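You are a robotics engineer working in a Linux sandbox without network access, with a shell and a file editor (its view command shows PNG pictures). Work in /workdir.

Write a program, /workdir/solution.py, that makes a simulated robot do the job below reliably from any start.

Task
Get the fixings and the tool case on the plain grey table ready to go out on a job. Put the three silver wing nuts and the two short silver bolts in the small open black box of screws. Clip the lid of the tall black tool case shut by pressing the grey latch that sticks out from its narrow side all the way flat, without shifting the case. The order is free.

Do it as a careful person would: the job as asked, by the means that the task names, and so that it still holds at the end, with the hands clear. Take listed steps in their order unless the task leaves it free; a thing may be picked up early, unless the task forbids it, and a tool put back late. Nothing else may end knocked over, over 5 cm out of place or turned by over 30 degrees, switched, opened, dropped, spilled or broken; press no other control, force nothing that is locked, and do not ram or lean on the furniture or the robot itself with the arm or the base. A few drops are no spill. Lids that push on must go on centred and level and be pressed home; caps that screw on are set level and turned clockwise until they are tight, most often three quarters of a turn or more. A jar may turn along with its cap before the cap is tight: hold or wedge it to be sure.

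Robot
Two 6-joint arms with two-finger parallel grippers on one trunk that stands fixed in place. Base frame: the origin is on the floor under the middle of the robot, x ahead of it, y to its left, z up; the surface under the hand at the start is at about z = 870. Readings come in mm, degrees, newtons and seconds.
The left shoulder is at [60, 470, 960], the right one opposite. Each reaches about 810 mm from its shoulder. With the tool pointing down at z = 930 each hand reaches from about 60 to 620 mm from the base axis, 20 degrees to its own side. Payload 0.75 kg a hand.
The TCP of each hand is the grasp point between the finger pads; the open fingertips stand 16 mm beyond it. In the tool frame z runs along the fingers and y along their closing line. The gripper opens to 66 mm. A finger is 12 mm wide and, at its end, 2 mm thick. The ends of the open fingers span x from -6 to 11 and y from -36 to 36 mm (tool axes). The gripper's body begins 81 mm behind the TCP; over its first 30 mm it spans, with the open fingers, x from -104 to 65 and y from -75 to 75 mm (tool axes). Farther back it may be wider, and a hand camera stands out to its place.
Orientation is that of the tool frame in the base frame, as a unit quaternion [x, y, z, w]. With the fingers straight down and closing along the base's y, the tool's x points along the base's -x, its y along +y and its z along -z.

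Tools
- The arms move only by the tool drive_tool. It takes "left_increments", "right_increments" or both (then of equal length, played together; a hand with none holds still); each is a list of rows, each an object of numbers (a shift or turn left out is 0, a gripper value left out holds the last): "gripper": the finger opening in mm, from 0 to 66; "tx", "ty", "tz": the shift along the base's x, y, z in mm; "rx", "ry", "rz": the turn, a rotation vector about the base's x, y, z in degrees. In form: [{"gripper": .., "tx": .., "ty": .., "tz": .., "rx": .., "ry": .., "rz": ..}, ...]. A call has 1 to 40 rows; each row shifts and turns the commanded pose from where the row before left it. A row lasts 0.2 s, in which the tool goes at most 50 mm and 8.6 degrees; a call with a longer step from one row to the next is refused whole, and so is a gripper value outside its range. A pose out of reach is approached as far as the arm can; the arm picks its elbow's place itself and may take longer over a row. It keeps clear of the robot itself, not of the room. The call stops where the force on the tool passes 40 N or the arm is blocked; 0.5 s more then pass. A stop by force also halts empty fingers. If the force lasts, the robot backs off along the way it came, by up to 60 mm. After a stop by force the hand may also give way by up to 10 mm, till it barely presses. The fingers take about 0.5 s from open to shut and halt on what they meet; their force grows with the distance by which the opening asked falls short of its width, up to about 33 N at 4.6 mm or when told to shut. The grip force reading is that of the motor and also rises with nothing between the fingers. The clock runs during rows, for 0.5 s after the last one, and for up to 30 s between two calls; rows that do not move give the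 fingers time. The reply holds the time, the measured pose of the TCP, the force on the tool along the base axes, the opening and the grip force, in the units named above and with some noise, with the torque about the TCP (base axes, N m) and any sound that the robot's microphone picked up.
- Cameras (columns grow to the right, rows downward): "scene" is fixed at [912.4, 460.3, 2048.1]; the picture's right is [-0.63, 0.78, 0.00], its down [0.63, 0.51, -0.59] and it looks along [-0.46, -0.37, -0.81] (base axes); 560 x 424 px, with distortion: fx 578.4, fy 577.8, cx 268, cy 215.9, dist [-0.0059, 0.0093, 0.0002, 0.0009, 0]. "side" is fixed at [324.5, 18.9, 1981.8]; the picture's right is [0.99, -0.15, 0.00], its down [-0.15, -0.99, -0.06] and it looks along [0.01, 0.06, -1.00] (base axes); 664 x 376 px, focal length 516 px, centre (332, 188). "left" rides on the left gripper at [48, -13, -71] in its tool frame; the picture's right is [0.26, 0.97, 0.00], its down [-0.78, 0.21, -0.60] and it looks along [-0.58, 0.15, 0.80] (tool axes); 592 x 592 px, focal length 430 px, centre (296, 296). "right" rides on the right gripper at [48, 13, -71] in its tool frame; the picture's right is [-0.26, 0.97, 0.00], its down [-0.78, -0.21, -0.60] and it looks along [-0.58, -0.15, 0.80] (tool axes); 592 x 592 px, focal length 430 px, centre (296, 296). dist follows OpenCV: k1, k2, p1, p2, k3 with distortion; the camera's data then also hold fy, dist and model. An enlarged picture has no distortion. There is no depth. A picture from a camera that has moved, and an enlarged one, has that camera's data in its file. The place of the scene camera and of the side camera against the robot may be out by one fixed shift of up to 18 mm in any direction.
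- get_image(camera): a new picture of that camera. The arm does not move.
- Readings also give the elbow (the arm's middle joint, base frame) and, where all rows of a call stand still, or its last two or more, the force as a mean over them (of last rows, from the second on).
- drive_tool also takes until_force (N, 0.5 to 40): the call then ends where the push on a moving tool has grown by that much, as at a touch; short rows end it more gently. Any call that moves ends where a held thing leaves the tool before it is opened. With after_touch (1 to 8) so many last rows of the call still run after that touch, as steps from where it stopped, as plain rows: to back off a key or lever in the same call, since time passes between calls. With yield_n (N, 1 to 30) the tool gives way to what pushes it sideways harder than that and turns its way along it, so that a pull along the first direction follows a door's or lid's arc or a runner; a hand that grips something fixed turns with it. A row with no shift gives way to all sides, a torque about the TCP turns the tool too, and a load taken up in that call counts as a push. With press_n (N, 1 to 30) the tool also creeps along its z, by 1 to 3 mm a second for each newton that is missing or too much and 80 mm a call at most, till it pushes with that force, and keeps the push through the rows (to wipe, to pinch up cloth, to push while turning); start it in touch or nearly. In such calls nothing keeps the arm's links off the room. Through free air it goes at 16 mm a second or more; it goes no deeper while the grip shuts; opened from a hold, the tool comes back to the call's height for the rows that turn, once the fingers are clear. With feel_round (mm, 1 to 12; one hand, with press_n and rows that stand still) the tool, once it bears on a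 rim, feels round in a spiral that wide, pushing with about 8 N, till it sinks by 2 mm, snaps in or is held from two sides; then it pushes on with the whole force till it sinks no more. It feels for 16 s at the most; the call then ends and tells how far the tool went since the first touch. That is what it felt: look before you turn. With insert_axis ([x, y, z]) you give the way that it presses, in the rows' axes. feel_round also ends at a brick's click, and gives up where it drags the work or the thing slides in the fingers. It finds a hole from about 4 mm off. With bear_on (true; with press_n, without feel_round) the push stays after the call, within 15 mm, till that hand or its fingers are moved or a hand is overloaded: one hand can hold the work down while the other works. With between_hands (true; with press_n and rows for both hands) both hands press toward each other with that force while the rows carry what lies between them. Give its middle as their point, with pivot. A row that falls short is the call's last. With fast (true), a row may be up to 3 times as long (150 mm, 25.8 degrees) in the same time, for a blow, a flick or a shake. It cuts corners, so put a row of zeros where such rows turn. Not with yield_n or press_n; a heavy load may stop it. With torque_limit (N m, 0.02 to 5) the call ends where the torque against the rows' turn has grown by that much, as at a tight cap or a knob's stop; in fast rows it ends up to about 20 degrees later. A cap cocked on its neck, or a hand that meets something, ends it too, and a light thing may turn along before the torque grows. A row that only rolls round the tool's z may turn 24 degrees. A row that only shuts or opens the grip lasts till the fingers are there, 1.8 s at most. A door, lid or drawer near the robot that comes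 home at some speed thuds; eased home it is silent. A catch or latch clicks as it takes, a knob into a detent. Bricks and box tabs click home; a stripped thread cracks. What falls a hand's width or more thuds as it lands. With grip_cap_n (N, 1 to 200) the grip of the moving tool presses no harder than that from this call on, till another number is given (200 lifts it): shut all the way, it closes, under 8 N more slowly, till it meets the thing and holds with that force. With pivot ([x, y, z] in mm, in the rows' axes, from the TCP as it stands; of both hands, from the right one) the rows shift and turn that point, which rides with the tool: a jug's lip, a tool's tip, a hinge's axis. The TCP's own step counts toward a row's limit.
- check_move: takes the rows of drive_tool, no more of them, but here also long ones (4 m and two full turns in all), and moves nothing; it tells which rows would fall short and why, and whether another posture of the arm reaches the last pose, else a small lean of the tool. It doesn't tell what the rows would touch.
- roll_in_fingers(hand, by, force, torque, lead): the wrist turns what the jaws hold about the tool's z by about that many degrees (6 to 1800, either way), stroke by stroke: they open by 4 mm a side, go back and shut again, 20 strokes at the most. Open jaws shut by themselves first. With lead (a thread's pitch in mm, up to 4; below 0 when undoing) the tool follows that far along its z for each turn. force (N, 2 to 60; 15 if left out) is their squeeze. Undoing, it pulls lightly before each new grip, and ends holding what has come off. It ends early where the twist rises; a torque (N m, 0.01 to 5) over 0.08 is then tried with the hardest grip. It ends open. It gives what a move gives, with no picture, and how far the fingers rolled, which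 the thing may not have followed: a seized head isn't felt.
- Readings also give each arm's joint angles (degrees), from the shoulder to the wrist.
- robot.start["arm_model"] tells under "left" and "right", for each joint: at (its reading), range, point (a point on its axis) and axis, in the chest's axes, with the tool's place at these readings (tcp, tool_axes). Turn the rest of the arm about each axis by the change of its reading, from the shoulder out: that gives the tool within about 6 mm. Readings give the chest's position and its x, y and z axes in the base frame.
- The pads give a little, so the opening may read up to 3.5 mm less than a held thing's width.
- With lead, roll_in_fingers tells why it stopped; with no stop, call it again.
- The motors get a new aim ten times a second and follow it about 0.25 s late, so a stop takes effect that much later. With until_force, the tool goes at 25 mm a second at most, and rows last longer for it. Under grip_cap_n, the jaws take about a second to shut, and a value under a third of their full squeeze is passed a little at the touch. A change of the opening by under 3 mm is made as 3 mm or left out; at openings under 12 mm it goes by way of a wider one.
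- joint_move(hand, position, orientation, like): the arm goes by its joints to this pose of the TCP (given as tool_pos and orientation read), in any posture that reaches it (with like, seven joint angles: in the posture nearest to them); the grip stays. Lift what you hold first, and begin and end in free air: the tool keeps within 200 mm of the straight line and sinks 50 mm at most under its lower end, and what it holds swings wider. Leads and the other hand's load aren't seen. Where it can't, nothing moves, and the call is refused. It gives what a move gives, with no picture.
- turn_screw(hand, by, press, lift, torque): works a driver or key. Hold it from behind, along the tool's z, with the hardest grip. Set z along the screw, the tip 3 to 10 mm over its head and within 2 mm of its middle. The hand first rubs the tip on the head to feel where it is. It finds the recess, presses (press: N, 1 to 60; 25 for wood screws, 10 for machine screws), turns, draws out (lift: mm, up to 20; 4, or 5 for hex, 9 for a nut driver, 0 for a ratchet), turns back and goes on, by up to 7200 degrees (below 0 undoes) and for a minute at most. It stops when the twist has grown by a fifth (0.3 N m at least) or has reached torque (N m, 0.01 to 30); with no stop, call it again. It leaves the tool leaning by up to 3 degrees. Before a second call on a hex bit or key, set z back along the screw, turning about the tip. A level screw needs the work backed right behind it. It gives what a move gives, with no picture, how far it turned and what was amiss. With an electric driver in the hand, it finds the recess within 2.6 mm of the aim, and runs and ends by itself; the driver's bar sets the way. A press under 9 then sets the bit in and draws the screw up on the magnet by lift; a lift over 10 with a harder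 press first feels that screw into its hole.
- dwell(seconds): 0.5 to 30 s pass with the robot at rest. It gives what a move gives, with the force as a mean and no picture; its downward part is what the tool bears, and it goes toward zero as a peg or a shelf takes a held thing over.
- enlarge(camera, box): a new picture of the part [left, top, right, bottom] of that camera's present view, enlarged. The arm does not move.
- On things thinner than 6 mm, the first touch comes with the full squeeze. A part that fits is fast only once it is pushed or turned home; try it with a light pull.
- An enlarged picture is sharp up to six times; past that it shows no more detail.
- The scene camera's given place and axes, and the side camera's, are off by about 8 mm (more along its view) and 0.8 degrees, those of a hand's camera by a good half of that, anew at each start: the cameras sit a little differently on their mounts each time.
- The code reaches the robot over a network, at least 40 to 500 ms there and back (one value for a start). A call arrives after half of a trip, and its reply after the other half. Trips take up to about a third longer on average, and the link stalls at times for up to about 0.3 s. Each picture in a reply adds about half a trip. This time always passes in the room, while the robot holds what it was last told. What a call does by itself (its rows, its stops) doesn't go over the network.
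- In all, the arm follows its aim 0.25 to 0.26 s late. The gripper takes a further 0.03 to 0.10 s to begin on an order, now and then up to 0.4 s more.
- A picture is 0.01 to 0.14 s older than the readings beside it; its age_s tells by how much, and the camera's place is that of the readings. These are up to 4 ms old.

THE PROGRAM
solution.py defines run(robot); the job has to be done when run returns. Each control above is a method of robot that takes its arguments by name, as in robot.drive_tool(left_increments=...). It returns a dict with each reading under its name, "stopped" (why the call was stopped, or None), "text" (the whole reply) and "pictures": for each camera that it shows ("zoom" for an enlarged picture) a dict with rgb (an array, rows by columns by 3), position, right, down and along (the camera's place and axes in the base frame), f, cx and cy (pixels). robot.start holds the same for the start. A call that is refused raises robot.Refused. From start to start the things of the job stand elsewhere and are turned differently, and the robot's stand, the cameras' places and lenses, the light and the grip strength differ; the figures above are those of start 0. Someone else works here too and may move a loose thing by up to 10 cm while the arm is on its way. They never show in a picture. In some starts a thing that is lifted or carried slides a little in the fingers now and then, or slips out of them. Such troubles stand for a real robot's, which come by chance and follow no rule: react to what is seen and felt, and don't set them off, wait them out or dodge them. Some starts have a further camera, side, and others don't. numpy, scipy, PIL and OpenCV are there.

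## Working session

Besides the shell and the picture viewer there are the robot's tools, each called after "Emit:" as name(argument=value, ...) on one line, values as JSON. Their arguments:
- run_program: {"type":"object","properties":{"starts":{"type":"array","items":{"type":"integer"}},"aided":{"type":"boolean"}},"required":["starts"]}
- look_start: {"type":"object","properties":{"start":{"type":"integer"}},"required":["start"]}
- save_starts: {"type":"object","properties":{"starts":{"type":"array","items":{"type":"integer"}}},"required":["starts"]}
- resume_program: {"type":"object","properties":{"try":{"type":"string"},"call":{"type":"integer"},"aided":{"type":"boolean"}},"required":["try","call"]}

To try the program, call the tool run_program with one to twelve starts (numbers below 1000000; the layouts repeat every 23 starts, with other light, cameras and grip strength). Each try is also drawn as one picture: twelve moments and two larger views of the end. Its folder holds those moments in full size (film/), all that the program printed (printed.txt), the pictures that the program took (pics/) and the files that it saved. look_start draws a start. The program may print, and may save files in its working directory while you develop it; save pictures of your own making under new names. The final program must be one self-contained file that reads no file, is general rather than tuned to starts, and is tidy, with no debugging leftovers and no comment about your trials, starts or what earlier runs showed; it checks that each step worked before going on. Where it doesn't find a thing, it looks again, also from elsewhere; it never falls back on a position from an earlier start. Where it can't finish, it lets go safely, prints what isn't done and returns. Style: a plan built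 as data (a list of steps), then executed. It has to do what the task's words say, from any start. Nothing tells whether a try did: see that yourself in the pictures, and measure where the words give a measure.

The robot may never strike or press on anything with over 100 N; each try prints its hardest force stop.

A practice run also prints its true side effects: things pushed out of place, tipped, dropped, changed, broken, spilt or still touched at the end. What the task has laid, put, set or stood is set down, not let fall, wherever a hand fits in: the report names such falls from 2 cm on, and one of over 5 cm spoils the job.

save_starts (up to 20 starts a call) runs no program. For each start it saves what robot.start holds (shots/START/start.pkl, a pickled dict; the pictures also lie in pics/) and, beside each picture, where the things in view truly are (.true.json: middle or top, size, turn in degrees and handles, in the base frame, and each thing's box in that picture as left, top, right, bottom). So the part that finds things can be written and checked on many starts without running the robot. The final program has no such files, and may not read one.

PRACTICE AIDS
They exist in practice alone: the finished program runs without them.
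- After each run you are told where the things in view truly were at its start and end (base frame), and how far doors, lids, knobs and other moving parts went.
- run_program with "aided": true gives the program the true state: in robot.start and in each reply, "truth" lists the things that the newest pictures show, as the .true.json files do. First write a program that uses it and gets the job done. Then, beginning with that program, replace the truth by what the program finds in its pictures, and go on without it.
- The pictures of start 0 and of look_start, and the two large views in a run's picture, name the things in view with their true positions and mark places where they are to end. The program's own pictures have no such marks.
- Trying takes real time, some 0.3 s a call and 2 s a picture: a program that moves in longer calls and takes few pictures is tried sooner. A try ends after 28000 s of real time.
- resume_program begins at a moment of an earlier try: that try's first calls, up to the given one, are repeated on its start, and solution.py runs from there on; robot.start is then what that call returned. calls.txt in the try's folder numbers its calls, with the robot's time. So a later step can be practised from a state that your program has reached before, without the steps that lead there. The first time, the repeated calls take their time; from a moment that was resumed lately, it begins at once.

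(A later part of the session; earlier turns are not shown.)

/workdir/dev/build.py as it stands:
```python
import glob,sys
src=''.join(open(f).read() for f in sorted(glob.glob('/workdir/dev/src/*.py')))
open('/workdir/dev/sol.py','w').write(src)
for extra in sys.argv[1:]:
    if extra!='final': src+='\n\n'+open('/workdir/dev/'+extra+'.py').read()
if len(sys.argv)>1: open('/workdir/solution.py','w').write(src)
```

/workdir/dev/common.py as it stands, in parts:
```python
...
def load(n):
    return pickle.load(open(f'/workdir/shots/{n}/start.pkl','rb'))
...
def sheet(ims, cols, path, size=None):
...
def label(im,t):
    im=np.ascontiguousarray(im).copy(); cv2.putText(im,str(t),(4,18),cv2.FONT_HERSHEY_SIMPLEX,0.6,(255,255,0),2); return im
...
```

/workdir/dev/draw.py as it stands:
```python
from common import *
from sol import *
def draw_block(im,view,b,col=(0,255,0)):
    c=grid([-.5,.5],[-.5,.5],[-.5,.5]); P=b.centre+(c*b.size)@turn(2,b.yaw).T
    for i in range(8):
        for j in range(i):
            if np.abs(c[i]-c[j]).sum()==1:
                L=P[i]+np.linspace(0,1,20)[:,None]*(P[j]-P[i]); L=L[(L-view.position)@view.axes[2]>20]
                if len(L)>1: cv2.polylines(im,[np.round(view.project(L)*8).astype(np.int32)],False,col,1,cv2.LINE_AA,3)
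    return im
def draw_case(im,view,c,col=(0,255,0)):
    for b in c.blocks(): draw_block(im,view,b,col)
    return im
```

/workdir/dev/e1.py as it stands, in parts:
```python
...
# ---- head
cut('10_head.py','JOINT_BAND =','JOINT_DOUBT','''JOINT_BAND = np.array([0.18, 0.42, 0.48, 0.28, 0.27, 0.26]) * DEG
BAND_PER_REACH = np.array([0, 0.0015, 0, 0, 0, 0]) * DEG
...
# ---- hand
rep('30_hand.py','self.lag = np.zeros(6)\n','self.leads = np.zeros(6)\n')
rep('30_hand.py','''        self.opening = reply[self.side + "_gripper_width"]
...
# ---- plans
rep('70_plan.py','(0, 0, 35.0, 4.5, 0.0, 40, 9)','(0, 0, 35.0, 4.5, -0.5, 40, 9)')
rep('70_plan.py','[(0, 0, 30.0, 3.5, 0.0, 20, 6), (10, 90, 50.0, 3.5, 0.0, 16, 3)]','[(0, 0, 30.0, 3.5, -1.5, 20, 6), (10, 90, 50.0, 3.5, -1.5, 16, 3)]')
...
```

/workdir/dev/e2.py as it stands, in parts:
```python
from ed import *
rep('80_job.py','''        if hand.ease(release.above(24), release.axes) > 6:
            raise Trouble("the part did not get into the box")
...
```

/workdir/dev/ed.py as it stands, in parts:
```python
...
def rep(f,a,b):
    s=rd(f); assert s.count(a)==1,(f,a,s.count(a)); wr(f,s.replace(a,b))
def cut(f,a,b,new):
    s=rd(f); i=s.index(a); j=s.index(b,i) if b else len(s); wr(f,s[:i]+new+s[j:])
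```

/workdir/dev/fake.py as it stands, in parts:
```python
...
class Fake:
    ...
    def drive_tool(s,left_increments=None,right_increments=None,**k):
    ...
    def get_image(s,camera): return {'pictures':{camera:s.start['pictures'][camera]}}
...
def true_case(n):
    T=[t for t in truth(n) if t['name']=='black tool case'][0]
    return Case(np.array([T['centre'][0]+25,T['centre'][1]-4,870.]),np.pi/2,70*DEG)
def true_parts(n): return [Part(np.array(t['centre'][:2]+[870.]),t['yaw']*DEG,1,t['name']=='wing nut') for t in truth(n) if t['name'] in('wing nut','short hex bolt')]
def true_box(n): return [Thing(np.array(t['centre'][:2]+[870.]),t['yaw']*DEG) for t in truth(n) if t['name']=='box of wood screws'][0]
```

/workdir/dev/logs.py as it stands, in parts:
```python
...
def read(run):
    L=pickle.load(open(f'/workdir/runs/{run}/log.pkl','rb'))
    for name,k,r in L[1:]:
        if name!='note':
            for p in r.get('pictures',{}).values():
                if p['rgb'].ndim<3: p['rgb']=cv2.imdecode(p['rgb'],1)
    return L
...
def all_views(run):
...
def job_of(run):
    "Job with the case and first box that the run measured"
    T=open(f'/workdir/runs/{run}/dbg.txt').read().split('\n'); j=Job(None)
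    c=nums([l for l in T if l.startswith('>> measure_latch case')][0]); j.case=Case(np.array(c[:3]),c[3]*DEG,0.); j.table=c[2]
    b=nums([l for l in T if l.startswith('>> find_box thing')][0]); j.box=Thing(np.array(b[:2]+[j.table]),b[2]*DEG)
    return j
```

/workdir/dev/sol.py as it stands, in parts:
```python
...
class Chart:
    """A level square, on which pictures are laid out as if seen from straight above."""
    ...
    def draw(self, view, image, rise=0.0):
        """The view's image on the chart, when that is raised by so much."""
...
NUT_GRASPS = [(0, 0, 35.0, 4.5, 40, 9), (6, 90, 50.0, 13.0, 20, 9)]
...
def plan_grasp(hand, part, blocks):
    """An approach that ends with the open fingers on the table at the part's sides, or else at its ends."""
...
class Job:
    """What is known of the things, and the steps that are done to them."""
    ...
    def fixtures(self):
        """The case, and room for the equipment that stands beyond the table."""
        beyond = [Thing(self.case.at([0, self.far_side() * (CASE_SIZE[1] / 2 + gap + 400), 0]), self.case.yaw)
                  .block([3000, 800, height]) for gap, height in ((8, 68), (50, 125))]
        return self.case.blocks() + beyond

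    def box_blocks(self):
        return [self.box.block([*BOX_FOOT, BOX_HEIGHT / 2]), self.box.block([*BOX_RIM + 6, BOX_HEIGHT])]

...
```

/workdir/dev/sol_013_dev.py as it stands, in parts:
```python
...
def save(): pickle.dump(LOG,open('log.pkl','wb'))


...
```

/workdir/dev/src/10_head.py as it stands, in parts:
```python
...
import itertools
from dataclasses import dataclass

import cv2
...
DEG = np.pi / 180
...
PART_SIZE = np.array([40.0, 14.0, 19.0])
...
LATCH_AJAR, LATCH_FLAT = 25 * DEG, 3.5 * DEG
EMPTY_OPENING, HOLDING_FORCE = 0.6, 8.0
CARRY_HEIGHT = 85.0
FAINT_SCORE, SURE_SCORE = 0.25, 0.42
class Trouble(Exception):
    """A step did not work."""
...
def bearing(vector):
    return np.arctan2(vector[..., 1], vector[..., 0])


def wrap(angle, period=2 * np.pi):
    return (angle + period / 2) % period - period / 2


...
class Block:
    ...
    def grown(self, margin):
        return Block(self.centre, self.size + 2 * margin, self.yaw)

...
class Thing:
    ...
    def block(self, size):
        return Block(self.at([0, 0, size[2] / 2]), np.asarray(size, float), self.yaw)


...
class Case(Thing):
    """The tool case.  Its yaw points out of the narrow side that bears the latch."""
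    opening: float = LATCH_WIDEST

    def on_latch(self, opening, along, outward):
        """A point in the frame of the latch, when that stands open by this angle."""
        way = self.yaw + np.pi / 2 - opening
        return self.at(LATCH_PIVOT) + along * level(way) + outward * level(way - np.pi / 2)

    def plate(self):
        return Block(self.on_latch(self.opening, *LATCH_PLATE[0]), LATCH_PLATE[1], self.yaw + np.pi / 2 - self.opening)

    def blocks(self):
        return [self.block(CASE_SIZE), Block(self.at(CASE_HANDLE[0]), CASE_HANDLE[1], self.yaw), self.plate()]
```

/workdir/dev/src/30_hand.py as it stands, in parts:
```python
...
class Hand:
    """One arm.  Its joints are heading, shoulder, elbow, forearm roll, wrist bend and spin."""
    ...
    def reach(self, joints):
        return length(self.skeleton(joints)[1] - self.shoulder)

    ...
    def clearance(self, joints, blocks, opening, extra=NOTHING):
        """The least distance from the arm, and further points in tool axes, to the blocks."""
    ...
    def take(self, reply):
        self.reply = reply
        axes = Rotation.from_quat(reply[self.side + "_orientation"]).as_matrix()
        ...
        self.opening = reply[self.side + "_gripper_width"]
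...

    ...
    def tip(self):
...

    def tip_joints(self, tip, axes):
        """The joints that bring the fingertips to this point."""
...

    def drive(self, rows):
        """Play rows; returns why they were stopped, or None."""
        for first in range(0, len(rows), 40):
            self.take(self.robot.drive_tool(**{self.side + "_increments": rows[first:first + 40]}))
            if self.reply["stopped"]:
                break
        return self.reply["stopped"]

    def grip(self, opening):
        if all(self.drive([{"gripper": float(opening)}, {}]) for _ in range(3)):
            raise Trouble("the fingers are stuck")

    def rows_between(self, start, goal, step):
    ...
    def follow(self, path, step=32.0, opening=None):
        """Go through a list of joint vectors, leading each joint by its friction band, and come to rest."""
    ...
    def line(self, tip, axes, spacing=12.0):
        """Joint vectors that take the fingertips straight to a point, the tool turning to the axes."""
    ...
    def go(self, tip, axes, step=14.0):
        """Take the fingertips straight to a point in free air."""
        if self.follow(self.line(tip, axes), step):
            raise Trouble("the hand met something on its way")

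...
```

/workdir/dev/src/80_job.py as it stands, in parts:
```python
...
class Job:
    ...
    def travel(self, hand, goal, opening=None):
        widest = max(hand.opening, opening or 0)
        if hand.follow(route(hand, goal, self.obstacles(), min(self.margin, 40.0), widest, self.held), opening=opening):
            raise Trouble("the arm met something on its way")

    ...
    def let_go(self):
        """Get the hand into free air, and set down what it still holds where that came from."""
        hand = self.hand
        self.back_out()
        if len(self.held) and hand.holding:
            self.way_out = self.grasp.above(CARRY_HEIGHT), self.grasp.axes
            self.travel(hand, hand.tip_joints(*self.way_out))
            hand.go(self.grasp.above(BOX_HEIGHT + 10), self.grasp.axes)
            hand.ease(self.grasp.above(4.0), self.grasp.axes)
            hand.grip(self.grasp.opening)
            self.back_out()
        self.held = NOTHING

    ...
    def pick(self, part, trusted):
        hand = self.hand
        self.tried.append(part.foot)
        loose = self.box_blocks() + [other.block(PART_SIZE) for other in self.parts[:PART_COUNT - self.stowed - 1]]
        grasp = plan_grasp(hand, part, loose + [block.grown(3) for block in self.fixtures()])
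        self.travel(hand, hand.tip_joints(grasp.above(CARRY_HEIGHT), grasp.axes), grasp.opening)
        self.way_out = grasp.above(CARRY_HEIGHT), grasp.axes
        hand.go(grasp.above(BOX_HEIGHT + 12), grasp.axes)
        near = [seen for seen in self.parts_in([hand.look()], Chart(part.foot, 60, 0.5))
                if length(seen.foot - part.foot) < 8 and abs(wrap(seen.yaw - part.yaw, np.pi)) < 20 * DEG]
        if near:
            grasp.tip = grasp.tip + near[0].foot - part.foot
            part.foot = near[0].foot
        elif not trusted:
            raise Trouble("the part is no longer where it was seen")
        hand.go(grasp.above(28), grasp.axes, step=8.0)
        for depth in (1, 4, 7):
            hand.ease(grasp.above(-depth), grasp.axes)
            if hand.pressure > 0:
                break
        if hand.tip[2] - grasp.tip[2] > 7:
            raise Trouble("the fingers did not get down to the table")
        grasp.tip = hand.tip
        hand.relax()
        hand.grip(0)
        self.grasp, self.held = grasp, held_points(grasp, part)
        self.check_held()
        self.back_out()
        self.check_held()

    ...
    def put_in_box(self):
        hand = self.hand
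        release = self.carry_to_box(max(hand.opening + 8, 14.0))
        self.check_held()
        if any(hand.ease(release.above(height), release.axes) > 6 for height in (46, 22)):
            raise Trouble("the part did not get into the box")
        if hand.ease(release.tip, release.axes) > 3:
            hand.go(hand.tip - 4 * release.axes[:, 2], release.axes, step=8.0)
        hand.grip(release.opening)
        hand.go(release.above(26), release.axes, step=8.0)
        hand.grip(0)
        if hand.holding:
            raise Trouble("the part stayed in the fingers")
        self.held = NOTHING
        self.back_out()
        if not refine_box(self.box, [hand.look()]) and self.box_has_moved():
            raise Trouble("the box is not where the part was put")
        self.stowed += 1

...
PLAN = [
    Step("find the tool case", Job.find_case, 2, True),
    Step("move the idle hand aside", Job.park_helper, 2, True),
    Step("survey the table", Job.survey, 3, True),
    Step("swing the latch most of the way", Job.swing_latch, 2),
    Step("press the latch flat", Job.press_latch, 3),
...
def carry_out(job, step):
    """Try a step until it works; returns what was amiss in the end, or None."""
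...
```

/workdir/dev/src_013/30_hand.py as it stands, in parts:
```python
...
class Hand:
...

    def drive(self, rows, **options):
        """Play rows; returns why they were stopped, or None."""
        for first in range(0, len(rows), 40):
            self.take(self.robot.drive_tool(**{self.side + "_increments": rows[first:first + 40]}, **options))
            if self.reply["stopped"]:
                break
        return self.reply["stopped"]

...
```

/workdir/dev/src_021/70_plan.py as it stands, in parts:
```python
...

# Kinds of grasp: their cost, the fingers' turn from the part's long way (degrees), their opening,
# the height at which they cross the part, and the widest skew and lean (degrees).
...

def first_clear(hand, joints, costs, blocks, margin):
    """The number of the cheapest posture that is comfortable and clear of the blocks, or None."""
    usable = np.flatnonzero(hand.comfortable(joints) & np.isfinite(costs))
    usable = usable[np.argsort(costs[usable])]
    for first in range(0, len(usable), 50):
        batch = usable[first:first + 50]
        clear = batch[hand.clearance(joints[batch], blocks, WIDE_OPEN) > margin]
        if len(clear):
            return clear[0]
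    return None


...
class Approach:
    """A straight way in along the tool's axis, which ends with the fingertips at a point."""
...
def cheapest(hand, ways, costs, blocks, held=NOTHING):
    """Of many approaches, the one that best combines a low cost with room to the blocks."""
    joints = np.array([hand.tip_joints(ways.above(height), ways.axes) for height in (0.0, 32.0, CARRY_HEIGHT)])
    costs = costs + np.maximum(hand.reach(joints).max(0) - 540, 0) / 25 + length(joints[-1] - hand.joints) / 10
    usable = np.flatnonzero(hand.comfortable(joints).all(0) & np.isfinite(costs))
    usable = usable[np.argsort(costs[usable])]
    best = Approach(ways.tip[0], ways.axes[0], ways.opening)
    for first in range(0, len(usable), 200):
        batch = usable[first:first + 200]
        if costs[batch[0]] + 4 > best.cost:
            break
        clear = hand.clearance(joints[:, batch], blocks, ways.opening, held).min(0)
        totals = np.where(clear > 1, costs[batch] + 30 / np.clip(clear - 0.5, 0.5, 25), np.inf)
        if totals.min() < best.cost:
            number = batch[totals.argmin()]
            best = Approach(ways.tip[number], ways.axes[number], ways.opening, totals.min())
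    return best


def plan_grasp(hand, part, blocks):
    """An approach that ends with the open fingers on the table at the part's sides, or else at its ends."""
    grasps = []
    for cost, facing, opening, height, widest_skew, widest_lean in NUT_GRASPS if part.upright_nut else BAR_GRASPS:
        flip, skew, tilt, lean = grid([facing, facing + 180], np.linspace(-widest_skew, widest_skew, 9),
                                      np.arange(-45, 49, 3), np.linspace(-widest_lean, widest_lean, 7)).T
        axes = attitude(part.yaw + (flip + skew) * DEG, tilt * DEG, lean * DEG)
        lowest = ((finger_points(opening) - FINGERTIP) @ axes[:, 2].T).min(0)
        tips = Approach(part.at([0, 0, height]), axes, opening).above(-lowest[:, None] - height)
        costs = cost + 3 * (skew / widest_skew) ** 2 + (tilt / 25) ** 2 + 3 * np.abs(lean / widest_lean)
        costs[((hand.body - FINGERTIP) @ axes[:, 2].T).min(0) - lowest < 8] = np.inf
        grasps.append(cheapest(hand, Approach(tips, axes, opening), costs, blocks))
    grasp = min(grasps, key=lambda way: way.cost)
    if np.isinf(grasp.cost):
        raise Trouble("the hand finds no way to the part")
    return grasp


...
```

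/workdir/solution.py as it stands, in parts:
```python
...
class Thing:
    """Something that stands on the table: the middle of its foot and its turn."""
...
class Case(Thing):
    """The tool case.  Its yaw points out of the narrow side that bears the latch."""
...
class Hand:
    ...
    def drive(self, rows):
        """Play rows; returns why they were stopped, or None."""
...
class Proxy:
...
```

```bash
cd /workdir/dev; cat > t_hub.py <<'E'
from fake import *
def ang(a): return 'h%4.0f t%3.0f l%3.0f'%(bearing(a[:,1])/DEG-90,wrap(np.arctan2(-a[2,0],-(a[2,2]**2+a[2,1]**2)**.5)*-1+np.pi)/DEG,np.arctan2(a[2,1],-a[2,2])/DEG)
G={'hub':(0,0,35.0,4.5,40,9),'wide':(0,0,44.0,4.5,56,9),'end':(6,90,50.0,13.0,20,9)}
for n in range(23):
    f=Fake(n); j=Job(f); j.hand=h=Hand(f,'left'); j.case=true_case(n); j.box=true_box(n); P=true_parts(n); j.case.opening=0.
    for k,p in enumerate(P):
        if not p.upright_nut: continue
        bl=[b.grown(3) for b in j.fixtures()]+j.box_blocks()+[o.block(PART_SIZE) for o in P if o is not p and o.upright_nut]
        out=[]
        for name,g in G.items():
            sol.NUT_GRASPS[:]=[g]
            try:
                w=plan_grasp(h,p,bl); q=h.tip_joints(w.tip,w.axes); sk=wrap(bearing(w.axes[:,1])-np.pi/2-p.yaw,np.pi)/DEG
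                out.append('%s %.1f %s sk%.0f c%.0f r%.0f|'%(name,w.cost,ang(w.axes),sk,h.clearance(q,bl,w.opening),h.reach(q)))
                if name=='hub' and w.cost<6: out=[]; break
            except Trouble: out.append(name+' X|')
        if out: print(n,k,*out,flush=True)
E
python3 t_hub.py; grep -h -B1 "w 3[0-9]\.[0-9] 2[0-9]" ../runs/0{11,12,13,19,21,24}_*/dbg.txt | grep -c " 2  \["; grep -l -E " 2  \[.*w (2[5-9]|3[0-9])\.[0-9] [23][0-9]" ../runs/0{11,12,13,19,21,24}_*/dbg.txt
```

```text
3 2 hub X| wide X| end 17.4 h -30 t 39 l  0 sk-80 c5 r581|
7 2 hub 7.9 h -67 t 39 l  0 sk-30 c10 r548| wide 7.4 h -65 t 39 l  0 sk-28 c9 r546| end 28.1 h-101 t 39 l  9 sk-64 c3 r586|
12 2 hub 10.7 h  82 t-18 l -9 sk33 c9 r582| wide 9.5 h  80 t-18 l -9 sk31 c9 r583| end 13.8 h -26 t 33 l  0 sk-75 c9 r560|
14 0 hub 6.7 h-227 t-36 l  0 sk20 c9 r412| wide 7.8 h-219 t-30 l  0 sk28 c6 r424| end 10.4 h-167 t-21 l  0 sk80 c12 r471|
15 1 hub 9.3 h-232 t-39 l  0 sk40 c9 r448| wide 8.3 h -36 t 36 l  0 sk56 c10 r455| end 10.0 h   3 t 18 l  0 sk-85 c10 r535|
16 1 hub 11.5 h-140 t-24 l  9 sk-34 c8 r565| wide 8.6 h-162 t-21 l  0 sk-56 c10 r565| end 10.4 h-191 t-21 l  0 sk-85 c10 r541|
16 2 hub 6.4 h   1 t 18 l  0 sk10 c8 r569| wide 8.2 h   5 t 18 l  0 sk14 c7 r573| end 13.0 h-269 t-12 l  0 sk-80 c8 r572|
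18 2 hub 10.1 h   2 t 30 l -6 sk-43 c19 r583| wide 7.9 h -11 t 30 l  0 sk-56 c18 r581| end 16.2 h -30 t 33 l  0 sk-75 c6 r560|
21 2 hub 8.1 h  21 t 33 l  0 sk-40 c21 r578| wide 6.5 h   5 t 30 l  0 sk-56 c25 r557| end 10.3 h-204 t-27 l  0 sk-85 c12 r536|
22 2 hub 9.9 h-225 t-42 l -3 sk-28 c8 r479| wide 8.9 h-240 t-21 l  3 sk-43 c7 r555| end 12.8 h  75 t-33 l -3 sk-88 c11 r565|
4
../runs/011_start3/dbg.txt
../runs/012_start15/dbg.txt
../runs/021_start107/dbg.txt
../runs/021_start15/dbg.txt
../runs/024_start200/dbg.txt
../runs/024_start210/dbg.txt
../runs/024_start223/dbg.txt
```

```bash
cd /workdir/dev; cat exp_jam.py; cat resume.txt; sed -n '148,156p' ../runs/024_start210/calls.txt | cut -c1-200; python3 - <<'E'
import pickle
L=[x for x in pickle.load(open('/workdir/runs/024_start210/log.pkl','rb'))[1:] if x[0]!='note']
for r in L[152][1]['left_increments']: print({k:round(v,1) for k,v in r.items()})
E
```

```text
def run(robot):
    import os
    src=open('/workdir/dev/resume.txt').read().split()[0]
    L=pickle.load(open(f'/workdir/runs/{src}/log.pkl','rb')); T=open(f'/workdir/runs/{src}/dbg.txt').read().split('\n')
    now=robot.start; P=Proxy(robot); P.start=L[0][2]; job=Job(P)
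    job.hand=h=Hand(P,'left'); h.offsets,h.mount_error=[r for name,k,r in L[1:] if name=='note' and k=='cal'][-1]
    import re
    c=[float(x) for x in re.findall(r'-?\d+\.?\d*',[l for l in T if l.startswith('>> measure_latch case')][int(open('/workdir/dev/resume.txt').read().split()[1])])]
    job.case=Case(np.array(c[:3]),c[3]*DEG,c[4]*DEG); job.table=c[2]; job.margin=25.
    h.drive([{}])
    try: job.press_latch(0)
    except Trouble as e: print(e)
    except Exception: print(traceback.format_exc())
    print(short(job.case))
013_start2 1
148 341.4 s drive_tool
149 342.4 s drive_tool
150 344.3 s drive_tool
151 347.7 s drive_tool
152 349.6 s drive_tool
153 353.4 s drive_tool
154 359.4 s drive_tool
155 359.7 s get_image
156 362.8 s drive_tool
{'tx': 1.4, 'ty': 0.1, 'tz': -13.4, 'rx': 0.9, 'ry': 0.8, 'rz': 0.2}
{'tx': 1.3, 'ty': 0.4, 'tz': -13.4, 'rx': 0.9, 'ry': 0.8, 'rz': 0.2}
{'tx': 3.5, 'ty': 12.8, 'tz': 0.4, 'rx': -1.0, 'ry': 4.5, 'rz': 6.1}
{'tx': 1.8, 'ty': 12.4, 'tz': 0.8, 'rx': -0.9, 'ry': 4.5, 'rz': 5.9}
{'tx': 0.2, 'ty': 11.8, 'tz': 1.4, 'rx': -0.8, 'ry': 4.5, 'rz': 5.7}
{'tx': -1.3, 'ty': 11.2, 'tz': 2.0, 'rx': -0.6, 'ry': 4.5, 'rz': 5.5}
{'tx': -2.5, 'ty': 10.7, 'tz': 2.8, 'rx': -0.5, 'ry': 4.5, 'rz': 5.3}
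{'tx': -3.6, 'ty': 10.2, 'tz': 3.6, 'rx': -0.4, 'ry': 4.5, 'rz': 5.1}
{'tx': -4.5, 'ty': 9.7, 'tz': 4.5, 'rx': -0.2, 'ry': 4.4, 'rz': 4.9}
{'tx': -5.3, 'ty': 9.4, 'tz': 5.5, 'rx': -0.0, 'ry': 4.4, 'rz': 4.6}
{}
{}
```

```bash
cd /workdir/dev; cat > exp_res.py <<'E'
import re
def revive(robot,src):
    L=pickle.load(open(f'/workdir/runs/{src}/log.pkl','rb')); T=open(f'/workdir/runs/{src}/dbg.txt').read().split('\n')
    P=Proxy(robot); P.start=L[0][2]; job=Job(P); job.hand,job.helper=job.hands
    h=job.hand; h.offsets,h.mount_error=[r for name,k,r in L[1:] if name=='note' and k=='cal'][-1]
    nums=lambda l:[float(x) for x in re.findall(r'-?\d+\.?\d*',l)]
    c=nums([l for l in T if l.startswith('>> measure_latch case')][-1]); job.case=Case(np.array(c[:3]),c[3]*DEG,c[4]*DEG); job.table=c[2]; job.margin=25.
    b=nums([l for l in T if l.startswith('>> find_box thing')][0]); job.box=Thing(np.array(b[:2]+[job.table]),b[2]*DEG)
    h.drive([{}])
    return job,P,[x for x in L[1:] if x[0]!='note']
E
cat > exp_pinch.py <<'E'
def run(robot):
    job,P,L=revive(robot,'024_start210'); h=job.hand
    rows=L[152][1]['left_increments']
    P.enlarge(camera='left',box=[200,110,400,310])
    for k in range(6):
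        h.drive([{}]*5); print(h.reply['t'],h.opening,h.reply['stopped'])
    P.enlarge(camera='left',box=[200,110,400,310])
    for k in range(0,10,2):
        h.drive(rows[k:k+2]); print(h.reply['t'],h.opening,h.reply['stopped'])
        P.enlarge(camera='left',box=[200,110,400,310])
        if not h.holding: break
E
cp /workdir/solution.py sol_024_dev.py; python3 build.py devtail trace exp_res exp_pinch
```

```text
(no output)
```

Emit:
resume_program(try="024_start210", call=152)

```text
start 210: the program ran to its end; ended at 372 s after 19 calls; force stops 0; side effects: none; picture: runs/025_start210/film.png
truly, at the start (base frame, mm): wing nut middle [503.0, 97.0, 880.0], turned 49.0 degrees; box of wood screws middle [422.0, 40.0, 896.0], turned 108.0 degrees; wing nut middle [388.0, 235.0, 880.0], turned 142.0 degrees; wing nut middle [485.0, -73.0, 880.0], turned -130.0 degrees; short hex bolt middle [347.0, 162.0, 874.0], turned -90.0 degrees; short hex bolt middle [313.0, 42.0, 874.0], turned -90.0 degrees; tool case catch middle [525.0, -95.0, 1070.0], turned to 70.0 degrees (shut 0.0, open 80.0); black tool case middle [445.0, -286.0, 1090.0], turned 90.0 degrees; tool case lid middle [549.0, -291.0, 1072.0], turned to 0.0 degrees (shut 0.0, open 170.0); left magnet knob middle [623.0, -475.0, 921.0], turned to 0.0 degrees (shut 0.0, open 180.0); magnetic board comb middle [628.0, -557.0, 882.0], slid to 0.0 (shut 0.0, open 9.0)
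truly, at the end (base frame, mm): wing nut middle [414.0, 50.0, 883.0], turned 94.0 degrees; box of wood screws middle [420.0, 42.0, 896.0], turned 108.0 degrees; wing nut middle [431.0, 0.0, 878.0], turned 18.0 degrees; wing nut middle [323.0, 8.0, 876.0], turned -111.0 degrees; short hex bolt middle [398.0, 36.0, 877.0], turned 179.0 degrees; short hex bolt middle [425.0, 16.0, 878.0], turned -47.0 degrees; tool case catch middle [498.0, -125.0, 1070.0], turned to -0.0 degrees (shut 0.0, open 80.0); black tool case middle [443.0, -291.0, 1090.0], turned 91.0 degrees; middle outfeed drawer middle [364.0, 124.0, 726.0], slid to 0.0 (shut 0.0, open 220.0); tool case lid middle [547.0, -294.0, 1072.0], turned to 0.0 degrees (shut 0.0, open 170.0)
truly, parts that move: tool case catch turns from 0 (shut) to 80 (open) degrees: 70 at the start, -0 to 70 on the way, -0 at the end; tool case lid turns from 0 (shut) to 170 (open) degrees: 0 at the start, 0 to 0 on the way, 0 at the end; left magnet knob turns from 0 (shut) to 180 (open) degrees: 0 at the start, 0 to 0 on the way, 0 at the end; magnetic board comb slides from 0 (shut) to 9 (open) mm: 0 at the start, 0 to 0 on the way, 0 at the end; middle outfeed drawer slides from 0 (shut) to 220 (open) mm: 0 at the start, 0 to 0 on the way, 0 at the end; right outfeed drawer slides from 0 (shut) to 220 (open) mm: 0 at the start, 0 to 0 on the way, 0 at the end; left outfeed drawer slides from 0 (shut) to 220 (open) mm: 0 at the start, 0 to 0 on the way, 0 at the end
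353.0 32.9 None
354.8 32.9 None
356.6 32.9 None
358.4 32.9 None
360.2 32.9 None
362.0 32.9 None
363.7 32.9 None
365.4 32.9 None
367.2 32.9 None
368.9 32.9 None
371.4 0.0 stopped in row 2 (left hand): the held thing left the tool; the commanded pose is now the measured one
```

```bash
cd /workdir/dev; ls ../runs/025_start210/pics; python3 - <<'E'
from common import *
F=sorted(glob.glob('/workdir/runs/025_start210/pics/*zoom*.png'))
sheet([label(cv2.imread(f)[...,::-1],os.path.basename(f)[:3]) for f in F],4,'/workdir/view/a.png',(320,320))
E
```

```text
186_zoom.json
186_zoom.png
194_zoom.json
194_zoom.png
196_zoom.json
196_zoom.png
198_zoom.json
198_zoom.png
200_zoom.json
200_zoom.png
202_zoom.json
202_zoom.png
204_zoom.json
204_zoom.png
```

View /workdir/view/a.png

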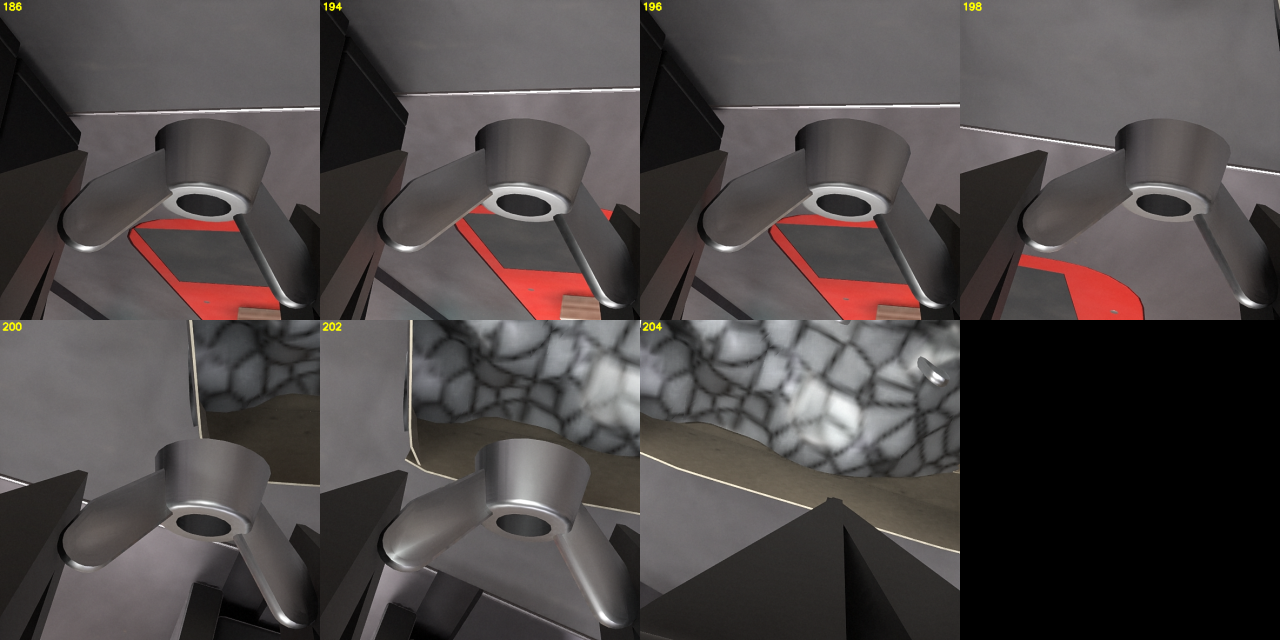

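```bash
cd /workdir/dev; cat > exp_pinch.py <<'E'
def run(robot):
    job,P,L=revive(robot,'024_start210'); h=job.hand
    cap=float(open('/workdir/dev/resume.txt').read().split()[0])
    h.take(P.drive_tool(left_increments=[{'gripper':0.},{}],grip_cap_n=cap)); print(h.reply['t'],h.opening,h.reply['left_gripper_force'])
    for n in (150,151,152):
        h.drive(L[n][1]['left_increments']); print(h.reply['t'],h.opening,h.reply['left_gripper_force'],h.reply['stopped'])
    h.drive([{}]*10); P.get_image(camera='left')
E
echo 6 > resume.txt; python3 build.py devtail trace exp_res exp_pinch
```

```text
(no output)
```

Emit:
resume_program(try="024_start210", call=149)

```text
start 210: the program ran to its end; ended at 358 s after 7 calls; force stops 0; side effects: wing nut is still touched; picture: runs/026_start210/film.png
truly, at the start (base frame, mm): wing nut middle [503.0, 97.0, 880.0], turned 49.0 degrees; box of wood screws middle [422.0, 40.0, 896.0], turned 108.0 degrees; wing nut middle [388.0, 235.0, 880.0], turned 142.0 degrees; wing nut middle [485.0, -73.0, 880.0], turned -130.0 degrees; short hex bolt middle [347.0, 162.0, 874.0], turned -90.0 degrees; short hex bolt middle [313.0, 42.0, 874.0], turned -90.0 degrees; tool case catch middle [525.0, -95.0, 1070.0], turned to 70.0 degrees (shut 0.0, open 80.0); black tool case middle [445.0, -286.0, 1090.0], turned 90.0 degrees; tool case lid middle [549.0, -291.0, 1072.0], turned to 0.0 degrees (shut 0.0, open 170.0); left magnet knob middle [623.0, -475.0, 921.0], turned to 0.0 degrees (shut 0.0, open 180.0); magnetic board comb middle [628.0, -557.0, 882.0], slid to 0.0 (shut 0.0, open 9.0)
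truly, at the end (base frame, mm): wing nut middle [414.0, 50.0, 883.0], turned 94.0 degrees; box of wood screws middle [420.0, 42.0, 896.0], turned 108.0 degrees; wing nut middle [431.0, 0.0, 878.0], turned 18.0 degrees; wing nut middle [406.0, 43.0, 994.0], turned -85.0 degrees; short hex bolt middle [398.0, 36.0, 877.0], turned 179.0 degrees; short hex bolt middle [425.0, 16.0, 878.0], turned -47.0 degrees; tool case catch middle [498.0, -125.0, 1070.0], turned to -0.0 degrees (shut 0.0, open 80.0); black tool case middle [443.0, -291.0, 1090.0], turned 91.0 degrees; middle outfeed drawer middle [364.0, 124.0, 726.0], slid to 0.0 (shut 0.0, open 220.0); tool case lid middle [547.0, -294.0, 1072.0], turned to 0.0 degrees (shut 0.0, open 170.0)
truly, parts that move: tool case catch turns from 0 (shut) to 80 (open) degrees: 70 at the start, -0 to 70 on the way, -0 at the end; tool case lid turns from 0 (shut) to 170 (open) degrees: 0 at the start, 0 to 0 on the way, 0 at the end; left magnet knob turns from 0 (shut) to 180 (open) degrees: 0 at the start, 0 to 0 on the way, 0 at the end; magnetic board comb slides from 0 (shut) to 9 (open) mm: 0 at the start, 0 to 0 on the way, 0 at the end; middle outfeed drawer slides from 0 (shut) to 220 (open) mm: 0 at the start, 0 to 0 on the way, 0 at the end; right outfeed drawer slides from 0 (shut) to 220 (open) mm: 0 at the start, 0 to 0 on the way, 0 at the end; left outfeed drawer slides from 0 (shut) to 220 (open) mm: 0 at the start, 0 to 0 on the way, 0 at the end
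346.3 33.9 3.1
349.7 33.6 6.5 None
351.5 33.6 7.3 None
354.8 33.2 5.9 None
```

```bash
cd /workdir/dev; cat > t_slide.py <<'E'
import pickle,os,sys,numpy as np
tot=0
for r in sorted(os.listdir('/workdir/runs')):
    if not r.startswith(tuple(sys.argv[1].split(','))) or not os.path.exists(f'/workdir/runs/{r}/log.pkl'): continue
    L=[x for x in pickle.load(open(f'/workdir/runs/{r}/log.pkl','rb'))[1:] if x[0]!='note']; cur=None; out=[]
    for n,(name,k,q) in enumerate(L,1):
        if 'left_increments' not in k: continue
        g=[x['gripper'] for x in k['left_increments'] if 'gripper' in x]
        if g:
            if cur and len(cur)>2:
                tot+=1; w=np.array([c[1] for c in cur])
                if np.ptp(w)>0.35: out.append('%d:%s'%(cur[0][0],[float(a) for a,b in zip(w,np.r_[99,w]) if abs(a-b)>0.15]))
            cur=[] if g[-1]==0 and q['left_gripper_width']>1 else None
        if cur is not None: cur.append((n,q['left_gripper_width']))
    if out: print(r,*out)
print(tot)
E
python3 t_slide.py 012,013,021,024
```

```text
012_start21 74:[11.6, 1.8]
012_start7 92:[4.9, 4.5] 107:[4.9, 4.5]
013_start10 107:[11.4, 11.8]
013_start13 87:[13.0, 11.5]
021_start100 97:[13.0, 11.5] 148:[13.2, 11.8]
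024_start205 152:[13.1, 11.6]
024_start206 148:[12.9, 11.5]
024_start207 75:[5.1, 4.6]
024_start210 99:[13.3, 12.9] 150:[32.9, 0.0]
227
```

```bash
cd /workdir/dev; echo 8 > resume.txt
```

```text
(no output)
```

Emit:
resume_program(try="024_start210", call=149)

```text
start 210: the program ran to its end; ended at 358 s after 7 calls; force stops 0; side effects: wing nut is still touched; picture: runs/027_start210/film.png
truly, at the start (base frame, mm): wing nut middle [503.0, 97.0, 880.0], turned 49.0 degrees; box of wood screws middle [422.0, 40.0, 896.0], turned 108.0 degrees; wing nut middle [388.0, 235.0, 880.0], turned 142.0 degrees; wing nut middle [485.0, -73.0, 880.0], turned -130.0 degrees; short hex bolt middle [347.0, 162.0, 874.0], turned -90.0 degrees; short hex bolt middle [313.0, 42.0, 874.0], turned -90.0 degrees; tool case catch middle [525.0, -95.0, 1070.0], turned to 70.0 degrees (shut 0.0, open 80.0); black tool case middle [445.0, -286.0, 1090.0], turned 90.0 degrees; tool case lid middle [549.0, -291.0, 1072.0], turned to 0.0 degrees (shut 0.0, open 170.0); left magnet knob middle [623.0, -475.0, 921.0], turned to 0.0 degrees (shut 0.0, open 180.0); magnetic board comb middle [628.0, -557.0, 882.0], slid to 0.0 (shut 0.0, open 9.0)
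truly, at the end (base frame, mm): wing nut middle [414.0, 50.0, 883.0], turned 94.0 degrees; box of wood screws middle [421.0, 42.0, 896.0], turned 108.0 degrees; wing nut middle [406.0, 42.0, 994.0], turned -80.0 degrees; tool case catch middle [498.0, -125.0, 1070.0], turned to -0.0 degrees (shut 0.0, open 80.0); black tool case middle [443.0, -291.0, 1090.0], turned 91.0 degrees; middle outfeed drawer middle [364.0, 124.0, 726.0], slid to 0.0 (shut 0.0, open 220.0); tool case lid middle [547.0, -294.0, 1072.0], turned to 0.0 degrees (shut 0.0, open 170.0)
truly, parts that move: tool case catch turns from 0 (shut) to 80 (open) degrees: 70 at the start, -0 to 70 on the way, -0 at the end; tool case lid turns from 0 (shut) to 170 (open) degrees: 0 at the start, 0 to 0 on the way, 0 at the end; left magnet knob turns from 0 (shut) to 180 (open) degrees: 0 at the start, 0 to 0 on the way, 0 at the end; magnetic board comb slides from 0 (shut) to 9 (open) mm: 0 at the start, 0 to 0 on the way, 0 at the end; middle outfeed drawer slides from 0 (shut) to 220 (open) mm: 0 at the start, 0 to 0 on the way, 0 at the end; right outfeed drawer slides from 0 (shut) to 220 (open) mm: 0 at the start, 0 to 0 on the way, 0 at the end
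346.5 33.6 6.0
349.9 33.6 6.1 None
351.7 33.6 6.9 None
354.9 33.6 6.2 None
```

```bash
cd /workdir/dev; python3 - <<'E'
from ed import *
rep('10_head.py','from dataclasses import dataclass\n','from dataclasses import dataclass, replace\n')
rep('10_head.py','EMPTY_OPENING, HOLDING_FORCE = 0.6, 8.0\n','EMPTY_OPENING, HOLDING_FORCE = 0.6, 2.5\nFULL_GRIP, GENTLE_GRIP = 200.0, 8.0\n')
f='30_hand.py'
rep(f,'''    def drive(self, rows):
        """Play rows; returns why they were stopped, or None."""
        for first in range(0, len(rows), 40):
            self.take(self.robot.drive_tool(**{self.side + "_increments": rows[first:first + 40]}))''','''    def drive(self, rows, **options):
        """Play rows; returns why they were stopped, or None."""
        for first in range(0, len(rows), 40):
            self.take(self.robot.drive_tool(**{self.side + "_increments": rows[first:first + 40]}, **options))''')
rep(f,'''    def grip(self, opening):
        if all(self.drive([{"gripper": float(opening)}, {}]) for _ in range(3)):
            raise Trouble("the fingers are stuck")
''','''    def set_fingers(self, opening, **options):
        if all(self.drive([{"gripper": float(opening)}, {}], **options) for _ in range(3)):
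            raise Trouble("the fingers are stuck")

    def shut(self, force):
        self.set_fingers(0, grip_cap_n=force)
''')
rep(f,'''        if self.follow(self.line(tip, axes), step):
            raise Trouble("the hand met something on its way")''','''        if self.follow(self.line(tip, axes), step):
            raise Trouble(self.reply["stopped"])''')
f='70_plan.py'
cut(f,'# Kinds of grasp','def first_clear','''# Kinds of grasp: their cost, the fingers' turn from the part's long way (degrees), their opening, the height at
# which they cross the part, the widest skew and lean (degrees), and the force.  A part that is taken by its rounded
# ends is held gently, since a hard squeeze would shoot it away if it slipped.
NUT_GRASPS = [(0, 0, 35.0, 4.5, 40, 9, FULL_GRIP), (10, 90, 50.0, 13.0, 20, 9, GENTLE_GRIP)]
BAR_GRASPS = [(0, 0, 30.0, 3.5, 20, 6, FULL_GRIP), (10, 90, 50.0, 3.5, 16, 3, GENTLE_GRIP)]


''')
rep(f,'''    opening: float
    cost: float = np.inf
''','''    opening: float
    force: float = FULL_GRIP
    cost: float = np.inf
''')
rep(f,'best = Approach(ways.tip[0], ways.axes[0], ways.opening)','best = ways')
rep(f,'best = Approach(ways.tip[number], ways.axes[number], ways.opening, totals.min())','best = replace(ways, tip=ways.tip[number], axes=ways.axes[number], cost=totals.min())')
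rep(f,'''    grasps = []
    for cost, facing, opening, height, widest_skew, widest_lean in NUT_GRASPS if part.upright_nut else BAR_GRASPS:''','''    grasps, kinds = [], NUT_GRASPS if part.upright_nut else BAR_GRASPS
    for cost, facing, opening, height, widest_skew, widest_lean, force in kinds:''')
rep(f,'grasps.append(cheapest(hand, Approach(tips, axes, opening), costs, blocks))','grasps.append(cheapest(hand, Approach(tips, axes, opening, force), costs, blocks))')
f='80_job.py'
rep(f,'raise Trouble("the arm met something on its way")','raise Trouble(hand.reply["stopped"])')
rep(f,'hand.grip(self.grasp.opening)','hand.set_fingers(self.grasp.opening)')
rep(f,'''        hand.grip(0)
        self.grasp,''','''        hand.shut(grasp.force)
        self.grasp,''')
rep(f,'hand.grip(release.opening)','hand.set_fingers(release.opening)')
rep(f,'''        hand.grip(0)
        if hand.holding''','''        hand.shut(FULL_GRIP)
        if hand.holding''')
E
grep -n "\.grip(" src/*.py; tail -4 ../runs/025_start210/calls.txt
cat > exp_rest.py <<'E'
def run(robot):
    src,stowed=open('/workdir/dev/resume.txt').read().split()[:2]
    job,P,L=revive(robot,src); job.stowed=int(stowed)
    try:
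        for step in PLAN[5+job.stowed:]:
            amiss=carry_out(job,step)
            if amiss: print('Not done',step.what,amiss)
    except Exception: print(traceback.format_exc())
    save()
E
echo 024_start210 4 > resume.txt; python3 build.py devtail trace exp_res exp_rest
```

```text
168 368.9 s drive_tool
169 369.2 s enlarge
170 371.4 s drive_tool
171 371.7 s enlarge
```

Emit:
resume_program(try="025_start210", call=171)

```text
start 210: the program ran to its end; ended at 615 s after 98 calls; force stops 0; side effects: none; picture: runs/028_start210/film.png
truly, at the start (base frame, mm): wing nut middle [503.0, 97.0, 880.0], turned 49.0 degrees; box of wood screws middle [422.0, 40.0, 896.0], turned 108.0 degrees; wing nut middle [388.0, 235.0, 880.0], turned 142.0 degrees; wing nut middle [485.0, -73.0, 880.0], turned -130.0 degrees; short hex bolt middle [347.0, 162.0, 874.0], turned -90.0 degrees; short hex bolt middle [313.0, 42.0, 874.0], turned -90.0 degrees; tool case catch middle [525.0, -95.0, 1070.0], turned to 70.0 degrees (shut 0.0, open 80.0); black tool case middle [445.0, -286.0, 1090.0], turned 90.0 degrees; tool case lid middle [549.0, -291.0, 1072.0], turned to 0.0 degrees (shut 0.0, open 170.0); left magnet knob middle [623.0, -475.0, 921.0], turned to 0.0 degrees (shut 0.0, open 180.0); magnetic board comb middle [628.0, -557.0, 882.0], slid to 0.0 (shut 0.0, open 9.0)
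truly, at the end (base frame, mm): wing nut middle [431.0, 52.0, 883.0], turned 100.0 degrees; box of wood screws middle [420.0, 42.0, 896.0], turned 108.0 degrees; wing nut middle [418.0, 37.0, 880.0], turned -96.0 degrees; tool case catch middle [498.0, -125.0, 1070.0], turned to -0.0 degrees (shut 0.0, open 80.0); black tool case middle [443.0, -291.0, 1090.0], turned 91.0 degrees; tool case lid middle [547.0, -294.0, 1072.0], turned to 0.0 degrees (shut 0.0, open 170.0)
truly, parts that move: tool case catch turns from 0 (shut) to 80 (open) degrees: 70 at the start, -0 to 70 on the way, -0 at the end; tool case lid turns from 0 (shut) to 170 (open) degrees: 0 at the start, 0 to 0 on the way, 0 at the end; left magnet knob turns from 0 (shut) to 180 (open) degrees: 0 at the start, 0 to 0 on the way, 0 at the end; magnetic board comb slides from 0 (shut) to 9 (open) mm: 0 at the start, 0 to 0 on the way, 0 at the end; middle outfeed drawer slides from 0 (shut) to 220 (open) mm: 0 at the start, 0 to 0 on the way, 0 at the end; right outfeed drawer slides from 0 (shut) to 220 (open) mm: 0 at the start, 0 to 0 on the way, 0 at the end
T: put part 5 of  0 no more wing nuts or bolts were seen on the table
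T: put part 5 of  1 no more wing nuts or bolts were seen on the table
T: put part 5 of  2 no more wing nuts or bolts were seen on the table
T: put part 5 of  3 no more wing nuts or bolts were seen on the table
T: put part 5 of  4 no more wing nuts or bolts were seen on the table
Not done put part 5 of 5 in the box no more wing nuts or bolts were seen on the table
```

```bash
cd /workdir/dev; grep -E ">> find_parts" ../runs/028_start210/dbg.txt | head -2 | cut -c1-400; cat > t_side.py <<'E'
from logs import *
h,V=all_views('028_start210'); V=list(V.values())[:8]; j=job_of('024_start210')
ch=Chart(np.array([323.,6,j.table]),60,0.4)
sheet([label(ch.draw(v,v.rgb,3.),k) for k,v in enumerate(V)],4,'/workdir/view/a.png')
E
python3 t_side.py
```

```text
>> find_parts [B[555.6 392.1] y108 s0.67, B[ 677.  -157.9] y161 s0.51, B[ 691.3 -161.1] y-2 s0.47, B[691.5  18.4] y6 s0.39, B[554.   41.9] y111 s0.38, B[561.9 155.9] y146 s0.37, B[551.6 121.2] y89 s0.32]
>> find_parts [B[553.7 390.9] y77 s0.56, B[ 691.2 -160.8] y-2 s0.49, B[ 679.1 -158.5] y164 s0.47, B[684.9  13.7] y43 s0.41, B[553.4  42.7] y110 s0.32, B[561.7 156. ] y143 s0.31, B[250.  403.6] y153 s0.31, B[551.7 126.3] y92 s0.30]Traceback (most recent call last):
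  File "/workdir/dev/t_side.py", line 2, in <module>
    h,V=all_views('028_start210'); V=list(V.values())[:8]; j=job_of('024_start210')
        ~~~~~~~~~^^^^^^^^^^^^^^^^
  File "/workdir/dev/logs.py", line 32, in all_views
    L=read(run); h=Hand(Stub(L[0][2]),'left'); V={}; n=0
                   ~~~~^^^^^^^^^^^^^^^^^^^^^^
  File "/workdir/dev/sol.py", line 276, in __init__
    camera = View(robot.start["pictures"][side])
                  ~~~~~~~~~~~~~~~~~~~~~~~^^^^^^
KeyError: 'left'
```

View /workdir/view/a.png

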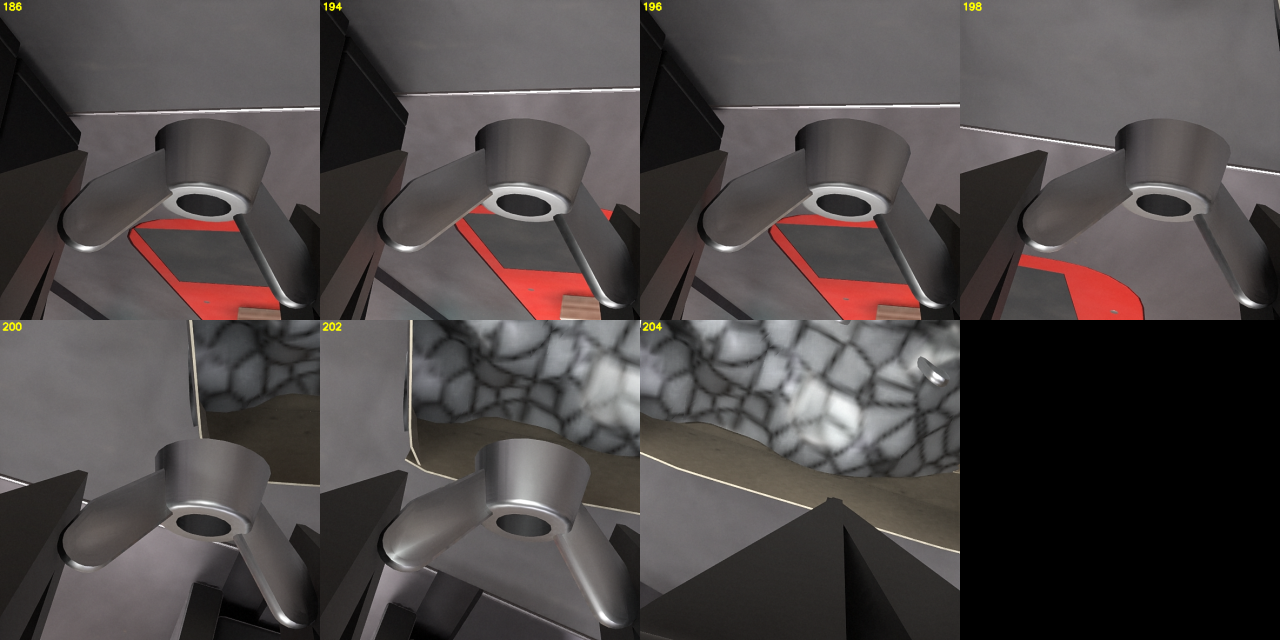

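```bash
cd /workdir/dev; python3 - <<'E'
import pickle
L=pickle.load(open('/workdir/runs/028_start210/log.pkl','rb')); S=pickle.load(open('/workdir/runs/024_start210/log.pkl','rb'))
L[0]=S[0]; pickle.dump(L,open('/workdir/runs/028_start210/log.pkl','wb'))
E
sed -i 's/P.start=L\[0\]\[2\]; job=Job(P)/P.start=L[0][2]; LOG[0]=L[0]; job=Job(P)/' exp_res.py; python3 t_side.py
```

```text
Traceback (most recent call last):
  File "/workdir/dev/t_side.py", line 2, in <module>
    h,V=all_views('028_start210'); V=list(V.values())[:8]; j=job_of('024_start210')
                                                             ~~~~~~^^^^^^^^^^^^^^^^
  File "/workdir/dev/logs.py", line 44, in job_of
    T=open(f'/workdir/runs/{run}/dbg.txt').read().split('\n'); j=Job(None)
                                                                 ~~~^^^^^^
  File "/workdir/dev/sol.py", line 1038, in __init__
    self.hands = Hand(robot, "left"), Hand(robot, "right")
                 ~~~~^^^^^^^^^^^^^^^
  File "/workdir/dev/sol.py", line 266, in __init__
    model = robot.start["arm_model"][side]
            ^^^^^^^^^^^
AttributeError: 'NoneType' object has no attribute 'start'
```

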